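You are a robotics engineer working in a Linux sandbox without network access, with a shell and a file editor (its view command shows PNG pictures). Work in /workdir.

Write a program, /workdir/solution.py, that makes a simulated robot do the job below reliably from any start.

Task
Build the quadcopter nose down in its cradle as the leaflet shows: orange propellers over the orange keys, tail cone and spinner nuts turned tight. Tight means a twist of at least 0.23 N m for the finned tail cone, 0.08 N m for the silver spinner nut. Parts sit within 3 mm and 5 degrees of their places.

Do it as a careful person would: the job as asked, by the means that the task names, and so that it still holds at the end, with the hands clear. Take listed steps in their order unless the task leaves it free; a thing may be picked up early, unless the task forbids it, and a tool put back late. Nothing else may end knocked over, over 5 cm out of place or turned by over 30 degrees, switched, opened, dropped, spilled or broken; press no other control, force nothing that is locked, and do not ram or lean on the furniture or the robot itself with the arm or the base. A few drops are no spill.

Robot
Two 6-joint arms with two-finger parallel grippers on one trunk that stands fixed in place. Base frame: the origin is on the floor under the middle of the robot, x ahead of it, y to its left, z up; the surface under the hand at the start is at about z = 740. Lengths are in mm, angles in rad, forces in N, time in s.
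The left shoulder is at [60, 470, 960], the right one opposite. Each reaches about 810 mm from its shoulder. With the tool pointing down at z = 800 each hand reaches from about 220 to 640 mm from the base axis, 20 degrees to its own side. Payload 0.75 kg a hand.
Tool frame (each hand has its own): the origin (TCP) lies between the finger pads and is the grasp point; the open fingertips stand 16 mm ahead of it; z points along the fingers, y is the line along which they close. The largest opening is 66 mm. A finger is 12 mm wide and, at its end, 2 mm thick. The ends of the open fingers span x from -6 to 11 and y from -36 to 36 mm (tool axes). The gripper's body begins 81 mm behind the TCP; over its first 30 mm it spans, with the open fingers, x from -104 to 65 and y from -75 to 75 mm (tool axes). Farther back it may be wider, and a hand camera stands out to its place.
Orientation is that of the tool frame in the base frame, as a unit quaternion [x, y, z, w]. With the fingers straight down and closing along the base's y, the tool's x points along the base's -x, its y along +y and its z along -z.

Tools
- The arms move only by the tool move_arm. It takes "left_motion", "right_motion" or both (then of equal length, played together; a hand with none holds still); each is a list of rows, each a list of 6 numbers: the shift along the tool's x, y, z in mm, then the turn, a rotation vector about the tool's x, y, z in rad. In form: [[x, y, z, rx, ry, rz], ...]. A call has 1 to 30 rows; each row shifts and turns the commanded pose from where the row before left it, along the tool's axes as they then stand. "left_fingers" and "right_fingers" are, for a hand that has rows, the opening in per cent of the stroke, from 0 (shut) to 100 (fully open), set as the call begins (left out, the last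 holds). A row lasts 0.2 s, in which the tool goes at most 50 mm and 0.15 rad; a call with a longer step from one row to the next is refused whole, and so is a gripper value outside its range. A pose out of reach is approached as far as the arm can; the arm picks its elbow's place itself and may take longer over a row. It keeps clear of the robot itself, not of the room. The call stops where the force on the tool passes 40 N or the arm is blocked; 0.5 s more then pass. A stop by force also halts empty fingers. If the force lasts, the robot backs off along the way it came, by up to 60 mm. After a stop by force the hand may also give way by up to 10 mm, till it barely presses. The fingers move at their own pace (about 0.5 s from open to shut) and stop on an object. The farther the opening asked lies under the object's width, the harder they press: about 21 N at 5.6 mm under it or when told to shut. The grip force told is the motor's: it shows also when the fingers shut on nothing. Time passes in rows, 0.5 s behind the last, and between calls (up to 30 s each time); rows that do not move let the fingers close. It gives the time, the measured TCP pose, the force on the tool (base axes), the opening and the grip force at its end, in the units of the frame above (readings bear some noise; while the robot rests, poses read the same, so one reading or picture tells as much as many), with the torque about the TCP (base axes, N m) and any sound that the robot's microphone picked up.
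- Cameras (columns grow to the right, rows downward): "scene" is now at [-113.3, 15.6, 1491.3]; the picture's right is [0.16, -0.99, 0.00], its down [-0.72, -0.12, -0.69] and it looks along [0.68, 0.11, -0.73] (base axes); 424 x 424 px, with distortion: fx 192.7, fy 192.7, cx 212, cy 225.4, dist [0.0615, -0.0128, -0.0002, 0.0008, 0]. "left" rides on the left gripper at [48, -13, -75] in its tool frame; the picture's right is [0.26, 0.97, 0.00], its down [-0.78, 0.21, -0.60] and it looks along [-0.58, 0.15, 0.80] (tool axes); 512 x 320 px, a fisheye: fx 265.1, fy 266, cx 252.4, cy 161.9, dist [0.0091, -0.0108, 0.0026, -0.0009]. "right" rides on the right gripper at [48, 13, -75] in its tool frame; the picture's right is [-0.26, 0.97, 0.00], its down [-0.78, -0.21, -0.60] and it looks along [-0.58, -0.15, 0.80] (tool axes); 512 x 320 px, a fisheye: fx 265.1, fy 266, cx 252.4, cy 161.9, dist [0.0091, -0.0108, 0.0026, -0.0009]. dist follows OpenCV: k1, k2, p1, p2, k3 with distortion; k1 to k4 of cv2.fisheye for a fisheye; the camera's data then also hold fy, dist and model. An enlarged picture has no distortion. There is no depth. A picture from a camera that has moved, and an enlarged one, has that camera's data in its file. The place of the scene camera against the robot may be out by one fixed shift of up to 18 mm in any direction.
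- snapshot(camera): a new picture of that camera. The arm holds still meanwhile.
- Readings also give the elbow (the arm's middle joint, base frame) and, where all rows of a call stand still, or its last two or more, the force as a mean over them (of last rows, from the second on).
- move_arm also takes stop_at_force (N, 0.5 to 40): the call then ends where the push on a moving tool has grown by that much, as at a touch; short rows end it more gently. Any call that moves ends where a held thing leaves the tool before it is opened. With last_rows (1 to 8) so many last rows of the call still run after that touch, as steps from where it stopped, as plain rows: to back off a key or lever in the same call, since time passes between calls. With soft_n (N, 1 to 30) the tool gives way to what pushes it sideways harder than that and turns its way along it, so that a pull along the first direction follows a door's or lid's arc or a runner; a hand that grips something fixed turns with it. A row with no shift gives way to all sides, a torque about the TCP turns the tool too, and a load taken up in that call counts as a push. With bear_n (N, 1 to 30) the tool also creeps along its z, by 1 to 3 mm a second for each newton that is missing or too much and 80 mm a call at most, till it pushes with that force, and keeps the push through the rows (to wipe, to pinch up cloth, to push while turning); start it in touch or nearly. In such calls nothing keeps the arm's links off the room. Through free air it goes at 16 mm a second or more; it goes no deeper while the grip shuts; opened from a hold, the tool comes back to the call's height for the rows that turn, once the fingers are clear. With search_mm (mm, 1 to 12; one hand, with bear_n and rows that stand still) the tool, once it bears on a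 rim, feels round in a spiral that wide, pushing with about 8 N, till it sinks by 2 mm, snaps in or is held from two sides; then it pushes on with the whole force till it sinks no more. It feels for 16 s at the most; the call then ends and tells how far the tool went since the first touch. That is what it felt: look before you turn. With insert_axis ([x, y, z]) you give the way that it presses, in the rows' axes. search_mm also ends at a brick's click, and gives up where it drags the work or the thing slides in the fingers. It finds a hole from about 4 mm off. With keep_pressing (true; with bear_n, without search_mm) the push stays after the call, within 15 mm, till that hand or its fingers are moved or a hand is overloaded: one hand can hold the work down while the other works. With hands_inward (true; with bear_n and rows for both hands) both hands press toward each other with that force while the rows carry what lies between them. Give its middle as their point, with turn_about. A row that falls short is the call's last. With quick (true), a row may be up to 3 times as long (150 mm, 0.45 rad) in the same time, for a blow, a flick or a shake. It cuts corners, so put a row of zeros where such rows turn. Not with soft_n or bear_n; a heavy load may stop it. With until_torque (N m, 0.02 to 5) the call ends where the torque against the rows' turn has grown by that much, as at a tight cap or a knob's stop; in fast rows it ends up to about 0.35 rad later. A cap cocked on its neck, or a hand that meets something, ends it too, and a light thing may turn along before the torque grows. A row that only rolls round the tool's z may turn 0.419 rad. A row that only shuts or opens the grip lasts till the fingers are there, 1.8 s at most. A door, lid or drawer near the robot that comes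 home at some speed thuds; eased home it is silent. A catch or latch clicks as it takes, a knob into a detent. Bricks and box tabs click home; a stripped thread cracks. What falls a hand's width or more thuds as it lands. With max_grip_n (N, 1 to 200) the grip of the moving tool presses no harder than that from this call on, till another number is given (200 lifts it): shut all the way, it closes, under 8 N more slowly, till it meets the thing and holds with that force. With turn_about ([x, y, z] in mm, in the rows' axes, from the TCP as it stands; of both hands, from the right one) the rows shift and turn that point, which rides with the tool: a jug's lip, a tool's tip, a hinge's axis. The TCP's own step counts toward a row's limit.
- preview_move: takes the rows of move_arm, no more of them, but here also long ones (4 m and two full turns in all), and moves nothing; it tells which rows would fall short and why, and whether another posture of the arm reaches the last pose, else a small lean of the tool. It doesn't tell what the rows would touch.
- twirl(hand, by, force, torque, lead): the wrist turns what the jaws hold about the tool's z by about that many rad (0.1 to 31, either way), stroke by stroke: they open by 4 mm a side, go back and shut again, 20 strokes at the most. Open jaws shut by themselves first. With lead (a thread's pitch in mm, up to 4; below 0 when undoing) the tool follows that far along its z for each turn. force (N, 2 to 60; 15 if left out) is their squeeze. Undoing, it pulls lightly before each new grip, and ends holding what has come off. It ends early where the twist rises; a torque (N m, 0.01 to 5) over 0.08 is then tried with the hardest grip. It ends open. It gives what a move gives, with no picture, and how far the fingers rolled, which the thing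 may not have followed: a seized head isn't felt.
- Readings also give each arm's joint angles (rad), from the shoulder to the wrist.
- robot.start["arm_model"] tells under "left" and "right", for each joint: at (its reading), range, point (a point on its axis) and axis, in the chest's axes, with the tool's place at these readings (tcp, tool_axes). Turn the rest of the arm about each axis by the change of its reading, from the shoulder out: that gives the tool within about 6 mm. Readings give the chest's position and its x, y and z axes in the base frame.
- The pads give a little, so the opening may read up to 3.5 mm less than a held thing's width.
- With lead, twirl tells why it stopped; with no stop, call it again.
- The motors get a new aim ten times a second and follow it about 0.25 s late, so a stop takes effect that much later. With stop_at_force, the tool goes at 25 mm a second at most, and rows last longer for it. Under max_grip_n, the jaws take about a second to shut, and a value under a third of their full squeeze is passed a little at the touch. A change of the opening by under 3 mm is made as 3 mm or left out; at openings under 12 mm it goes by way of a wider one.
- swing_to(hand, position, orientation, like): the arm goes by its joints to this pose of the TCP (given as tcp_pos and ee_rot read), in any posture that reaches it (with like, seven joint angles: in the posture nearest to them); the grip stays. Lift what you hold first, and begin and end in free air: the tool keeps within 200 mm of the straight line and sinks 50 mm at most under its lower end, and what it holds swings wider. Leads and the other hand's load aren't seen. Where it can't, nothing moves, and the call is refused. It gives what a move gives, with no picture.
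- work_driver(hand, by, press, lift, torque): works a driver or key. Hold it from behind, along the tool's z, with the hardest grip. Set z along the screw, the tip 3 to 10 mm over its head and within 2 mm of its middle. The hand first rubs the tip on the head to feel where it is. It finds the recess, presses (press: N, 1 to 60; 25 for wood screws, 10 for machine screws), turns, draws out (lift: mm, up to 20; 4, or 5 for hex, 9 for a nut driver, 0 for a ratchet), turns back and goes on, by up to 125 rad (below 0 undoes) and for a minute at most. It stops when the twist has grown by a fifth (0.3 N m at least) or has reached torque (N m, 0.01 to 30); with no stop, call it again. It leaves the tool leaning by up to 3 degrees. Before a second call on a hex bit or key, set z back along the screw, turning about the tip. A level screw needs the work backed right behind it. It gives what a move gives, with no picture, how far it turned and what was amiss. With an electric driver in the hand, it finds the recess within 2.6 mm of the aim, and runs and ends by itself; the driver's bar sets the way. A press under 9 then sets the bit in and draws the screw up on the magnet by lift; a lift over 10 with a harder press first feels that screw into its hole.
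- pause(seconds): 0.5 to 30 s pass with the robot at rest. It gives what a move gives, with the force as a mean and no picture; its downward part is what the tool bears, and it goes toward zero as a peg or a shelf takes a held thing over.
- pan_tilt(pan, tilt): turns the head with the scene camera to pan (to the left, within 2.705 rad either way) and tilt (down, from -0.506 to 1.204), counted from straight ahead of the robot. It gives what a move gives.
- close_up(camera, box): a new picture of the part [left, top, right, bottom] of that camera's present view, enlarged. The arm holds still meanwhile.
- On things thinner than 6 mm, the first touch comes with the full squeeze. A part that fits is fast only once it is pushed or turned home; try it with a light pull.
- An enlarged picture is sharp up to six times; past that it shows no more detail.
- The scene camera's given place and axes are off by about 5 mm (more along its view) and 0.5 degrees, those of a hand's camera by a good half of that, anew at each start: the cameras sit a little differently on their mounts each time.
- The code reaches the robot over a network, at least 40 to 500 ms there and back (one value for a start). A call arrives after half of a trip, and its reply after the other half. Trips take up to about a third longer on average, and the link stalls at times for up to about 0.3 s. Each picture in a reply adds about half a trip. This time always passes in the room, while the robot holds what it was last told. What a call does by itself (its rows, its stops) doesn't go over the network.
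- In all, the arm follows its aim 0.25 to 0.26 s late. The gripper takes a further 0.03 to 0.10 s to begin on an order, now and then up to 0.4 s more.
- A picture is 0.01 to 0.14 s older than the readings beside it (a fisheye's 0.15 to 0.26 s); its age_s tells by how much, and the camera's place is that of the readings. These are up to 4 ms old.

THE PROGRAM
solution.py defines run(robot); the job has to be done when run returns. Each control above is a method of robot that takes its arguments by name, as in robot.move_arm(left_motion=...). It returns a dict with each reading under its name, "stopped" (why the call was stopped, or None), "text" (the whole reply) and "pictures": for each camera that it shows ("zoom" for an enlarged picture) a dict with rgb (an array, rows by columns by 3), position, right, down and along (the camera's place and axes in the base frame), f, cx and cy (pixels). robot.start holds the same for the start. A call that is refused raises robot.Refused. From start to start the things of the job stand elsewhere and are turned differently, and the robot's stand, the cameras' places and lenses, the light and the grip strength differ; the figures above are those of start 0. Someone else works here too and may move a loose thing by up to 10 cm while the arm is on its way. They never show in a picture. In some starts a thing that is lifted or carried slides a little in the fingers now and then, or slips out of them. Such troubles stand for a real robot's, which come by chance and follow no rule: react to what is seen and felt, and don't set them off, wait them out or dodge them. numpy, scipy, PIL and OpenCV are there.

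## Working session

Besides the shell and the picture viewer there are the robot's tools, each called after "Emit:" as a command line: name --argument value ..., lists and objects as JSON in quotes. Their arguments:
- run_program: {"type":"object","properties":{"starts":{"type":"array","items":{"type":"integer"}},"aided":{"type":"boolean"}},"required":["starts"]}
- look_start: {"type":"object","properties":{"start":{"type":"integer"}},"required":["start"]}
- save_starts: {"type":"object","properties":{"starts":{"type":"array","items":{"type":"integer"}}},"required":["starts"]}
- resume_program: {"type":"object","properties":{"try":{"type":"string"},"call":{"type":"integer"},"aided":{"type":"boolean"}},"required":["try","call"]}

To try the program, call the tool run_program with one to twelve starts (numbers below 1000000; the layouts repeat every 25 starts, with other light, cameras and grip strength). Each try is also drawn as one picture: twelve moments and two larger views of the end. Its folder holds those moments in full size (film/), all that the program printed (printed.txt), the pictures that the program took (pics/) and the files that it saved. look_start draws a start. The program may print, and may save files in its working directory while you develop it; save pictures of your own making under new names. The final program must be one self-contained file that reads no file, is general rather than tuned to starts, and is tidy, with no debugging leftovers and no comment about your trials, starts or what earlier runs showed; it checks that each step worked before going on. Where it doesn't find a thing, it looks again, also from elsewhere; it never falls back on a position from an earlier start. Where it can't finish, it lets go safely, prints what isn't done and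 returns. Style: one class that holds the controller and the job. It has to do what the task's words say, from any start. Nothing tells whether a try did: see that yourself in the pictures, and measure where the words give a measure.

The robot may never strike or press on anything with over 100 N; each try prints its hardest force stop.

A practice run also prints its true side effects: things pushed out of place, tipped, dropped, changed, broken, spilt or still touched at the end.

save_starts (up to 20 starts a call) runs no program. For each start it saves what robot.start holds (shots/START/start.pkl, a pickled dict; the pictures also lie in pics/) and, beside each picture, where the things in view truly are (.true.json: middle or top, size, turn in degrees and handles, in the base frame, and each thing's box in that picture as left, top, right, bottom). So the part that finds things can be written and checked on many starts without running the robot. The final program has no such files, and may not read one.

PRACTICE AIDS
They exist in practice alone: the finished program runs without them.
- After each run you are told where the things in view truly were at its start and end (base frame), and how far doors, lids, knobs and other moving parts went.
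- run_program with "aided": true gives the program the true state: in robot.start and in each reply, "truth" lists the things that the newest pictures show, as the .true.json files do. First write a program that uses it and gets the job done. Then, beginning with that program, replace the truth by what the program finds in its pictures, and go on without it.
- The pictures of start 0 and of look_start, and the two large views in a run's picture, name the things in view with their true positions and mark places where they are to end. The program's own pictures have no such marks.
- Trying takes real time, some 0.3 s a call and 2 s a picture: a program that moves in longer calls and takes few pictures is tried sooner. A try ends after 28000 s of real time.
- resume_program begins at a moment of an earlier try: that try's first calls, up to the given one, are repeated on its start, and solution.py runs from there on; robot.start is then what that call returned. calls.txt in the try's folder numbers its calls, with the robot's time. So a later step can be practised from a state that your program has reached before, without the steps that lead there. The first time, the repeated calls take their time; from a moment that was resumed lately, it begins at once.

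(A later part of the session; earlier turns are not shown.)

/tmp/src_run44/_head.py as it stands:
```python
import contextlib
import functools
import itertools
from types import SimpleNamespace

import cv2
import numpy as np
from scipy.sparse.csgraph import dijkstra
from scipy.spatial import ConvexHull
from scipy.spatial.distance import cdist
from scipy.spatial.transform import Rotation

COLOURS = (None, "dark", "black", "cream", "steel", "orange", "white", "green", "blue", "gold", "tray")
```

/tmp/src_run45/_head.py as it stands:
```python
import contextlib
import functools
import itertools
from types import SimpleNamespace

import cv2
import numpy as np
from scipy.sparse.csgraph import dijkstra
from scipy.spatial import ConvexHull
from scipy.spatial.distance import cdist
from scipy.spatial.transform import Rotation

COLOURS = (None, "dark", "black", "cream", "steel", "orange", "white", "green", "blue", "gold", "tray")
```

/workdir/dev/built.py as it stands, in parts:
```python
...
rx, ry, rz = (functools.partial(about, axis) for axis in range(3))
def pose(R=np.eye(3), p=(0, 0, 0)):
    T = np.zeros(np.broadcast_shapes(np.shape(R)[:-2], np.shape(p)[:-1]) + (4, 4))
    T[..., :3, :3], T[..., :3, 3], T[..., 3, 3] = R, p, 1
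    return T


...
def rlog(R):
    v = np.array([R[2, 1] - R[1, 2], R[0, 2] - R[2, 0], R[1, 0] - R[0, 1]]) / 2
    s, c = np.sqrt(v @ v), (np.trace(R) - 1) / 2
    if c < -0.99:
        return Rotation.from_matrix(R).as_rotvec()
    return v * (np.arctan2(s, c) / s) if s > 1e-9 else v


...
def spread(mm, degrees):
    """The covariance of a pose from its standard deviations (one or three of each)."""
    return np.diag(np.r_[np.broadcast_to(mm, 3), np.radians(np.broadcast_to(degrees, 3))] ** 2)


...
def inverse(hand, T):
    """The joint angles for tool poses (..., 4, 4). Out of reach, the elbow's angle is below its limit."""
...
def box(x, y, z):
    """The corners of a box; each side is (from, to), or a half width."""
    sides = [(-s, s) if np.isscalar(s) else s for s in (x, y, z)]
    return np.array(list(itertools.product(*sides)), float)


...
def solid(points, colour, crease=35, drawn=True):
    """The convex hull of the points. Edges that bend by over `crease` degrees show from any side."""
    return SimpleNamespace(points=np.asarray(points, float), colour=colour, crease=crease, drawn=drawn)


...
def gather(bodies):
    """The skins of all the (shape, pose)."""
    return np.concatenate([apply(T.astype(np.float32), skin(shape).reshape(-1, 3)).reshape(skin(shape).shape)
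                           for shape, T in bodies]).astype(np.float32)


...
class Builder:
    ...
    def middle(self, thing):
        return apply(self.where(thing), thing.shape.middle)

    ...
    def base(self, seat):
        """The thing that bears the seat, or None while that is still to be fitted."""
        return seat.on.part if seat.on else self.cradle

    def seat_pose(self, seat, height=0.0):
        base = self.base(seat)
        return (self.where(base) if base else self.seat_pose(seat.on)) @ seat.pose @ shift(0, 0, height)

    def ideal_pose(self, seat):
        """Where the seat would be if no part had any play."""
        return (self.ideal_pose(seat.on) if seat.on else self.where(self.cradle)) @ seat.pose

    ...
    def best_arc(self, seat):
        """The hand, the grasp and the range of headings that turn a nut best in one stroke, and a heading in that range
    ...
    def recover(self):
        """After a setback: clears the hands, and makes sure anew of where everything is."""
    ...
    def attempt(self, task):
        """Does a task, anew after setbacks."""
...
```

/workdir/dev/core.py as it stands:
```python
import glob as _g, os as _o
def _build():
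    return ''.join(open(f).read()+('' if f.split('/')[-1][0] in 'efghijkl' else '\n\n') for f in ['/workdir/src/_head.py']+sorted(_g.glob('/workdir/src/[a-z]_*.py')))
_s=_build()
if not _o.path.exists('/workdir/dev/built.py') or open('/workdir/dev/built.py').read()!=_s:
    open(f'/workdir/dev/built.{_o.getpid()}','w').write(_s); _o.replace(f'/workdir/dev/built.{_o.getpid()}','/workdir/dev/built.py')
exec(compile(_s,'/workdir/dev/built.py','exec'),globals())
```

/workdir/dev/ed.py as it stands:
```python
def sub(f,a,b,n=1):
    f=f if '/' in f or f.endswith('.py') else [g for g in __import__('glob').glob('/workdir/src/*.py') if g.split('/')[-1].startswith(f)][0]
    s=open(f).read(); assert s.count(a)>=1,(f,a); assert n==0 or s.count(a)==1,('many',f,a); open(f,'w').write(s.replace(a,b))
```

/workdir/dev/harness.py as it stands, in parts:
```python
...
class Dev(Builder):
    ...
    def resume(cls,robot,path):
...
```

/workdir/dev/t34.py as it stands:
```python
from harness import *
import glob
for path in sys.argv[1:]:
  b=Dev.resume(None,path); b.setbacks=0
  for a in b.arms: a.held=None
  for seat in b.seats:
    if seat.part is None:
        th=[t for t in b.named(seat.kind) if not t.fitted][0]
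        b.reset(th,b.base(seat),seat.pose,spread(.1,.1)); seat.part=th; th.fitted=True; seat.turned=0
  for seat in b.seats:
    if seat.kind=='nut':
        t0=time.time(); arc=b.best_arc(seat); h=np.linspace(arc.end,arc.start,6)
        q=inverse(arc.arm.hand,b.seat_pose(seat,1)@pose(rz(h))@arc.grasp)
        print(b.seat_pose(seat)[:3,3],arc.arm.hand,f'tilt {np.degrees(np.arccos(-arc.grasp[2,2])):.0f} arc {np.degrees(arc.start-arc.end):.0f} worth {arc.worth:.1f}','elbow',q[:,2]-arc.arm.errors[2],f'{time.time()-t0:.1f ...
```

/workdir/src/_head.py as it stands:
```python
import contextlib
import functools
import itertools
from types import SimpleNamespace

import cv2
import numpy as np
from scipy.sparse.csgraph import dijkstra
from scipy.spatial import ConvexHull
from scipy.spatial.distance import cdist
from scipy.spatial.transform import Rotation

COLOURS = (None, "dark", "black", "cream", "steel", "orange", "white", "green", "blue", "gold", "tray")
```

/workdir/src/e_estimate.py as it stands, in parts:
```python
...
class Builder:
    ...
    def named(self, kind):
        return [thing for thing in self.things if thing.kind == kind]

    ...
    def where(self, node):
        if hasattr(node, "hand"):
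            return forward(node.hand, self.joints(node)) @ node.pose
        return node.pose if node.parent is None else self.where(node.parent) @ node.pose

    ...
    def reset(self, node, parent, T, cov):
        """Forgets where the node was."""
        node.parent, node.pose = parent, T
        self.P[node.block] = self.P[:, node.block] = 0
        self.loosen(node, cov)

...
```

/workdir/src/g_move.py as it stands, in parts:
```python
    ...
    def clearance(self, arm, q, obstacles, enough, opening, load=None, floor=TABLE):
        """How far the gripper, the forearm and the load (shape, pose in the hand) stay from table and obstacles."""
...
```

```bash
cd /workdir/dev; cat > t36.py <<'E'
import harness
from harness import *
import core
def palm_model(side):
    lens = box(9, 9, (-19, -1)) @ (rz(side * 1.83) @ rx(side * -0.64)).T + (48, 13 * side, -75)
    blocks = [box((-20, 24), 52, (-106, -76)), box((-44, 24), 26, (-150, -106)),
              box(30, 36, (-215, -150)), lens, box((20, 52), (13 * side - 4, 13 * side + 4), (-96, -84)),
              np.vstack([box((-44, -44), 23, (-146, -112)), box((-106, -70), 23, (-142, -102))])]
    return [solid(block, "black", drawn=False) for block in blocks], []
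core.palm_model=palm_model
exec(open('t34.py').read().replace('from harness import *',''))
E
python3 t36.py ../runs/045_start13/ck_t2.pkl ../runs/045_start3/ck_s12.pkl ../runs/045_start2/ck_s12.pkl ../runs/045_start4/ck_s12.pkl | grep "^\[\(59\|65\)"
```

```text
[650.62  44.37 947.12] left tilt 72 arc 13 worth 3.0 elbow [0.68 0.76 0.83 0.89 0.94 0.99] 0.4s
[594.75   2.36 947.99] left tilt 72 arc 30 worth 7.5 elbow [0.71 0.9  1.03 1.13 1.2  1.26] 0.5s
[593.61 104.92 948.79] left tilt 30 arc 75 worth 14.1 elbow [0.5  0.74 0.83 0.84 0.75 0.53] 0.2s
[596.67  -3.51 948.58] left tilt 72 arc 30 worth 7.3 elbow [0.68 0.87 1.01 1.11 1.18 1.24] 0.5s
```

View /workdir/runs/045_start3/film/10_1605s.png

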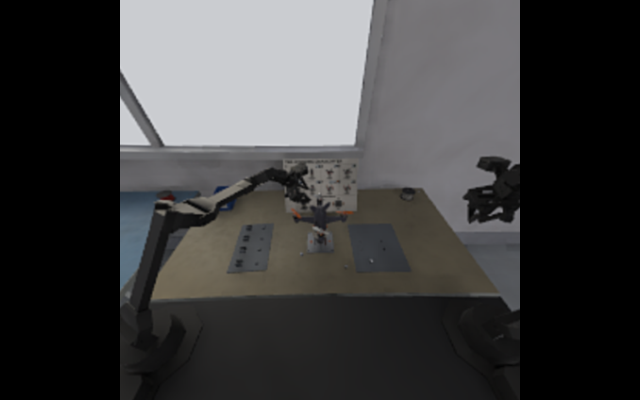

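```bash
cd /workdir/dev; cat > t37.py <<'E'
from harness import *
for path in sys.argv[1:]:
  b=Dev.resume(None,path); b.setbacks=0
  for a in b.arms: a.held=None
  far=max([s for s in b.seats if s.kind=='nut'],key=lambda s:b.seat_pose(s)[0,3])
  for seat in b.seats:
    if seat.part is None and (seat.kind!='nut' or seat is far):
        th=[t for t in b.named(seat.kind) if not t.fitted][0]
        b.reset(th,b.base(seat),seat.pose,spread(.1,.1)); seat.part=th; th.fitted=True; seat.turned=0
  seat=far
  arc=b.best_arc(seat); h=np.radians(np.arange(np.degrees(arc.end)-15,np.degrees(arc.start)+16,2.5)); arm=arc.arm
  q=inverse(arm.hand,b.seat_pose(seat,1)@pose(rz(h))@arc.grasp)
  print(b.seat_pose(seat)[:3,3],arm.hand,f'tilt {np.degrees(np.arccos(-arc.grasp[2,2])):.0f} arc {np.degrees(arc.start-arc.end):.0f} worth {arc.worth:.1f}',arc.grasp[2,:3])
  print('h',np.degrees(h)); print((q-arm.errors[:6]).T[[1,2,4]])
  for t in b.things:
    if t.fitted and t is not seat.part:
        c=b.clearance(arm,q,gather([(t.shape,b.where(t))]),15,NUT_OPENING)
        if c.min()<15: print(t.kind,b.middle(t),c.round(0))
E
python3 t37.py ../runs/045_start13/ck_t2.pkl ../runs/045_start3/ck_s12.pkl
```

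```text
[650.62  44.37 947.12] left tilt 72 arc 10 worth 1.9 [ 0.95  0.   -0.31]
h [ 90.   92.5  95.   97.5 100.  102.5 105.  107.5 110.  112.5 115.  117.5 120.  122.5 125.  127.5 130. ]
[[1.29 1.29 1.29 1.29 1.29 1.16 1.08 1.03 0.99 0.95 0.92 0.9  0.87 0.85 0.83 0.82 0.8 ]
 [0.19 0.19 0.19 0.19 0.19 0.46 0.6  0.7  0.78 0.85 0.91 0.96 1.01 1.05 1.08 1.11 1.14]
 [1.32 1.28 1.23 1.19 1.14 1.05 0.98 0.91 0.85 0.79 0.74 0.68 0.62 0.57 0.51 0.46 0.4 ]]
cone [544.6   48.46 959.79] [15. 15. 15. 15. 15. 15. 15. 15. 12.  9.  6.  3.  1. -2. -1. -3. -5.]
wing [613.81  44.94 913.81] [ 9.  9.  2.  1.  8. 10. 10. 10.  9.  9.  9.  9. 10. 10. 10. 10. 10.]
wing [545.57 115.97 914.19] [  2.   3.   7.  11.  14.  14.  15.  15.  15.  15.  15.   8.   2.  -4. -10. -17. -19.]
orange propeller [547.21 152.89 943.51] [  9.  10.  12.  13.  15.  15.  15.  15.  15.  15.  10.   2.  -1.  -3.  -8.  -9. -12.]
white propeller [650.54  44.31 943.4 ] [3. 3. 2. 2. 4. 4. 4. 4. 4. 4. 4. 3. 3. 3. 3. 3. 3.]
[594.75   2.36 947.99] left tilt 72 arc 23 worth 5.6 [-0.95  0.   -0.31]
h [260.  262.5 265.  267.5 270.  272.5 275.  277.5 280.  282.5 285.  287.5 290.  292.5 295.  297.5 300.  302.5 305.  307.5 310.  312.5]
[[1.27 1.27 1.27 1.27 1.14 1.06 1.01 0.96 0.92 0.89 0.86 0.84 0.81 0.79 0.77 0.76 0.74 0.73 0.72 0.71 0.7  0.7 ]
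 [0.2  0.2  0.2  0.2  0.45 0.6  0.71 0.8  0.87 0.93 0.99 1.04 1.08 1.12 1.16 1.19 1.21 1.24 1.26 1.27 1.28 1.29]
 [1.3  1.26 1.21 1.17 1.08 1.   0.94 0.88 0.82 0.76 0.7  0.65 0.59 0.53 0.48 0.42 0.37 0.31 0.26 0.2  0.15 0.1 ]]
cone [488.76   1.34 960.93] [ 15.  15.  15.  15.  15.  15.  15.  15.  15.  15.  15.  15.  15.  15.  12.   8.   4.  -0.  -3.  -8. -12. -12.]
wing [557.83   2.41 914.79] [ 8.  2. -0.  7.  9.  9.  9. 10. 10. 10. 10. 10.  9.  9.  9.  9. 10. 10. 10. 10. 10. 10.]
wing [486.9   71.16 915.98] [15. 15. 15. 15. 15. 15. 15. 15. 15. 15. 15. 15. 15. 15. 15. 15. 15. 15. 15. 15. 12. 10.]
white propeller [595.14   2.59 944.18] [7. 1. 2. 3. 4. 4. 4. 4. 4. 4. 4. 4. 4. 4. 4. 4. 4. 4. 4. 4. 4. 4.]
```

```bash
cd /workdir; cat > /tmp/e4.py <<'E'
import sys; sys.path.insert(0,'/workdir/dev')
from ed import sub
sub('k_','''            heading, astray = end, (self.seat_pose(seat) - self.ideal_pose(seat))[:3, 3]
''','''            heading, before, astray = end, self.where(arm), (self.seat_pose(seat) - self.ideal_pose(seat))[:3, 3]
''')
sub('k_','''            seat.turned += start - end
''','''            seat.turned += max(rlog(before[:3, :3] @ self.where(arm)[:3, :3].T)[2] - 0.01, 0.03)
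''')
E
python3 /tmp/e4.py
cat > solution.py <<'E'
import sys; sys.path.insert(0,'/workdir/dev')
from harness import *
@guarded
def run(robot,box):
    b=Dev.resume(robot,'/workdir/runs/045_start13/ck_t2.pkl'); box.append(b); b.in_row=4; b.most=8; b.ntr=0
    b.recover()
    while sum(s.done and s.kind=='nut' for s in b.seats)<1: b.attempt(b.advance)
E
grep -n "SETBACK\|SEAT\|CHECKP" runs/045_start13/log.txt | cut -c1-150 | sed -n 18,30p
```

```text
488:[978s cpu122 c706] SEAT 15 cone [544.04  46.6  924.19]
560:[1111s cpu130 c807] CHECKPOINT s8 503 MB
561:[1111s cpu130 c807] SEAT 11 white propeller [650.32  44.01 940.58]
650:[1322s cpu139 c965] SETBACK RuntimeError('no way is found to hold the white propeller for its seat') fetch:2083 < fit:2221 < install:2506 < instal
651:[1322s cpu139 c965] CHECKPOINT t2 505 MB
660:[1329s cpu139 c975] SEAT 11 white propeller [650.47  44.28 940.32]
749:[1567s cpu147 c1138] SETBACK RuntimeError('no way is found to hold the white propeller for its seat') fetch:2083 < fit:2221 < install:2506 < insta
750:[1567s cpu147 c1138] CHECKPOINT t3 505 MB
759:[1570s cpu148 c1147] SEAT 11 white propeller [650.61  44.55 940.12]
848:[1759s cpu155 c1307] SETBACK RuntimeError('no way is found to hold the white propeller for its seat') fetch:2083 < fit:2221 < install:2506 < insta
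849:[1759s cpu155 c1307] CHECKPOINT t4 505 MB
858:[1763s cpu156 c1316] SEAT 11 white propeller [650.7   44.69 939.81]
947:[1943s cpu164 c1478] SETBACK RuntimeError('no way is found to hold the white propeller for its seat') fetch:2083 < fit:2221 < install:2506 < insta
```

Emit:
resume_program --try "045_start13" --call 965 --aided true

```text
start 13: the program ran to its end; ended at 5245 s after 3145 calls; force stops 0; side effects: none; picture: runs/046_start13/film.png
truly, at the start (base frame, mm): keyed fuselage middle [610.0, -175.0, 832.0], turned -90.0 degrees; green slim pack middle [612.0, -352.0, 776.0], turned 105.0 degrees; round controller middle [467.0, -72.0, 753.0], turned -67.0 degrees; motor wing middle [409.0, 372.0, 759.0], turned -15.0 degrees; orange propeller middle [480.0, -175.0, 761.0], turned -70.0 degrees; motor wing middle [363.0, 93.0, 775.0], turned 99.0 degrees; white propeller middle [480.0, -282.0, 761.0], turned -70.0 degrees; motor wing middle [625.0, 366.0, 766.0], turned -171.0 degrees; orange propeller middle [530.0, -175.0, 761.0], turned -70.0 degrees; motor wing middle [446.0, 201.0, 775.0], turned -178.0 degrees; white propeller middle [530.0, -282.0, 761.0], turned -70.0 degrees; finned tail cone middle [635.0, -20.0, 775.0], turned 26.0 degrees; silver spinner nut middle [449.0, -432.0, 749.0], turned -37.0 degrees; silver spinner nut middle [319.0, -331.0, 749.0], turned 86.0 degrees; silver spinner nut middle [312.0, -156.0, 749.0], turned -173.0 degrees; craft parts holder middle [510.0, -250.0, 752.0], turned -90.0 degrees
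truly, at the end (base frame, mm): keyed fuselage middle [540.0, 50.0, 838.0], turned -89.0 degrees; motor wing middle [540.0, 120.0, 914.0], turned 91.0 degrees; orange propeller middle [542.0, -55.0, 945.0], turned -173.0 degrees; motor wing middle [541.0, -19.0, 915.0], turned -89.0 degrees; white propeller middle [646.0, 52.0, 944.0], turned -43.0 degrees; motor wing middle [471.0, 49.0, 915.0], turned -179.0 degrees; orange propeller middle [540.0, 156.0, 944.0], turned 141.0 degrees; motor wing middle [610.0, 51.0, 914.0], turned 1.0 degrees; white propeller middle [435.0, 49.0, 945.0], turned 59.0 degrees; finned tail cone middle [541.0, 51.0, 959.0], turned -14.0 degrees; silver spinner nut middle [449.0, -432.0, 749.0], turned -37.0 degrees; silver spinner nut middle [646.0, 52.0, 957.0], turned 4.0 degrees; silver spinner nut middle [532.0, -53.0, 749.0], turned -10.0 degrees; silver spinner nut middle [312.0, -156.0, 749.0], turned -173.0 degrees; leaflet middle [840.0, 76.0, 873.0], turned -91.0 degrees; craft parts holder middle [510.0, -250.0, 752.0], turned -90.0 degrees
```

```bash
cd /workdir; grep -v "  fit \|   land\|   lower" runs/046_start13/log.txt | grep -v "   stroke" | cut -c1-180 | head -90; grep -c stroke runs/046_start13/log.txt
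```

```text
[1330s cpu2 c975] SEAT 11 white propeller [650.47  44.28 940.32]
[1336s cpu4 c977] pick_for white propeller [ inf 0.17] [ 1.95 10.19] [  inf 14.34]
[1346s cpu4 c983] grip white propeller width 13.7 11.1 [-0.04 -0.44  0.19  0.17  0.03 -0.19]
[1348s cpu4 c985] fetch right inf False
[1348s cpu4 c985]   swap inf relay 13.063072748544759
[1371s cpu5 c998] pick_for white propeller [2.14 1.38] [ 1.95 10.19] [5.38  inf]
[1382s cpu5 c1006] grip white propeller width 13.7 11.1 [-0.57  0.43 -0.45  0.88  0.11  0.28]
[1384s cpu6 c1008] fetch left 1.2207688157647518 False
[1408s cpu7 c1025] lined white propeller [-3.13  0.94 36.07] rot [ 1.7   0.06 -0.58] [-3.0, 2.1, 0.5] 11.1
[1418s cpu9 c1043] sunk white propeller [-0.65 -0.09 12.72] rot [-2.35  1.5  -0.09] [5.7, -3.9, 2.4] 11.1
[1440s cpu11 c1073] sunk white propeller [-0.12 -0.12  7.79] rot [0.1  0.17 0.44] [1.1, -1.4, 1.4] 11.1
[1444s cpu11 c1081] sunk white propeller [0.63 0.74 1.62] rot [4.37 0.77 0.71] [-0.3, 0.1, 1.1] 11.1
[1452s cpu12 c1086] gauge True white propeller [-0.06  0.07  0.41] rot [0.36 0.68 1.45]
[1452s cpu12 c1086] CHECKPOINT s9 360 MB
[1452s cpu12 c1086] SEAT 8 orange propeller [539.28 -58.32 941.94]
[1456s cpu12 c1088] pick_for orange propeller [ inf 0.12] [0.64 0.15] [ inf 0.55]
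[1466s cpu13 c1095] grip orange propeller width 13.7 11.1 [-0.07 -0.23  0.33 -0.22 -0.22 -0.14]
[1468s cpu13 c1097] fetch right 0.1291589521572272 False
[1478s cpu14 c1106] lined orange propeller [ 2.91  5.71 36.55] rot [-0.5   0.48 -0.08] [-4.7, -3.9, -0.6] 11.1
[1492s cpu15 c1127] sunk orange propeller [-0.09 -0.49  7.89] rot [-0.16 -0.38  0.1 ] [6.6, 6.9, 0.8] 11.1
[1497s cpu15 c1135] sunk orange propeller [-0.34 -0.48  3.1 ] rot [-0.04 -0.42  0.25] [6.4, 6.9, 1.1] 11.1
[1503s cpu16 c1140] gauge True orange propeller [-0.01 -0.    0.03] rot [ 0.23 -0.54 -0.15]
[1503s cpu16 c1140] CHECKPOINT s10 360 MB
[1503s cpu16 c1140] SEAT 2 orange propeller [541.94 150.06 943.63]
[1511s cpu18 c1143] pick_for orange propeller [inf 0.3] [ 0.09 10.27] [ inf 7.46]
[1524s cpu18 c1150] grip orange propeller width 13.7 11.1 [ 0.62 -1.06  1.41  0.01  0.06 -0.04]
[1526s cpu18 c1152] fetch right inf False
[1526s cpu18 c1152]   swap inf relay 6.573193818340086
[1558s cpu19 c1166] pick_for orange propeller [1.55 1.62] [ 0.09 10.27] [1.73  inf]
[1567s cpu19 c1174] grip orange propeller width 13.7 11.1 [-0.46  0.48 -0.63  0.   -0.01  0.  ]
[1569s cpu20 c1176] fetch left 0.3362520298304767 False
[1588s cpu21 c1188] lined orange propeller [-1.36  1.56 35.12] rot [0.97 0.04 0.76] [-2.3, 0.9, 0.8] 11.1
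[1599s cpu22 c1207] sunk orange propeller [ 0.19 -0.29  9.31] rot [0.34 0.47 0.2 ] [6.0, -3.9, 1.8] 11.1
[1604s cpu23 c1215] sunk orange propeller [-0.48  0.21  1.58] rot [ 0.1   0.05 -0.04] [4.8, -2.8, 1.3] 11.1
[1611s cpu23 c1220] gauge True orange propeller [-0.08 -0.21  0.3 ] rot [-0.88 -0.4  -0.28]
[1611s cpu23 c1220] CHECKPOINT s11 391 MB
[1611s cpu23 c1220] SEAT 5 white propeller [436.56  48.15 939.67]
[1616s cpu24 c1222] pick_for white propeller [inf 0.7] [0.03 0.28] [ inf 1.71]
[1630s cpu24 c1231] grip white propeller width 13.7 11.1 [-1.53 -2.03 -0.6   0.01  0.21 -0.48]
[1632s cpu24 c1233] fetch right 0.36268415850050095 False
[1645s cpu26 c1244] lined white propeller [-1.79 -2.49 33.67] rot [-0.01 -0.51  0.48] [-1.3, -3.3, -0.4] 11.1
[1660s cpu27 c1266] sunk white propeller [-0.41  3.66 14.38] rot [-0.6   0.78 -0.28] [3.1, 6.9, 4.4] 11.1
[1676s cpu29 c1291] sunk white propeller [-0.06  0.26  8.94] rot [ 0.39  0.41 -0.05] [4.4, 6.4, 1.2] 11.1
[1681s cpu29 c1300] sunk white propeller [-0.35  0.46  1.12] rot [ 0.55  0.41 -0.31] [3.8, 5.3, 0.5] 11.1
[1688s cpu30 c1305] gauge True white propeller [-0.09  0.21 -0.03] rot [ 0.58  0.32 -0.26]
[1688s cpu30 c1305] CHECKPOINT s12 391 MB
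[1688s cpu30 c1305] SEAT 12 nut [648.2   42.86 948.94]
[1692s cpu35 c1307] pick_for nut [ inf 0.45] [ 1.05 10.7 ] [inf 5.9]
[1704s cpu35 c1313] grip nut width 16 14.8 [ 0.48  1.24  0.56 -0.19  0.02 -0.01]
[1706s cpu35 c1315] fetch right inf False
[1706s cpu36 c1315]   swap inf relay 5.41806677494937
[1730s cpu37 c1328] pick_for nut [0.86 0.65] [ 1.05 10.7 ] [3.25  inf]
[1743s cpu37 c1336] grip nut width 16 14.4 [-0.3   0.14 -0.27  0.32  0.2   0.36]
[1745s cpu37 c1338] fetch left 2.3319284350372946 False
[1765s cpu39 c1351] lined nut [-3.62  0.1  24.16] rot [ 1.04 -1.43 -1.53] [-1.1, 1.0, 0.0] 14.4
[1781s cpu40 c1372] sunk nut [-0.84 -1.35  5.11] rot [-0.49 -0.5  -0.35] [4.9, -3.6, 0.9] 14.4
[1802s cpu41 c1382] gauge True nut [ 0.2  -0.5   4.93] rot [  0.26   0.85 -27.79]
[1802s cpu41 c1382] arc left [-0.95  0.   -0.31] [55. 45. 55.] 23.114100833344743
[3432s cpu82 c2718] gauge True nut [0.03 0.06 2.88] rot [-0.42  0.55 -0.18]
[3441s cpu82 c2724] gauge True nut [-0.16  0.1   2.56] rot [ 0.99  0.54 -0.52]
[3441s cpu83 c2724] arc left [ 0.78  0.   -0.63] [252.5 247.5 250. ] 1007.8110011906152
[5244s cpu152 c4110] gauge True nut [0.09 0.12 0.87] rot [-2.06  0.68  0.04]
[5244s cpu152 c4110] CHECKPOINT s13 392 MB
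694
```

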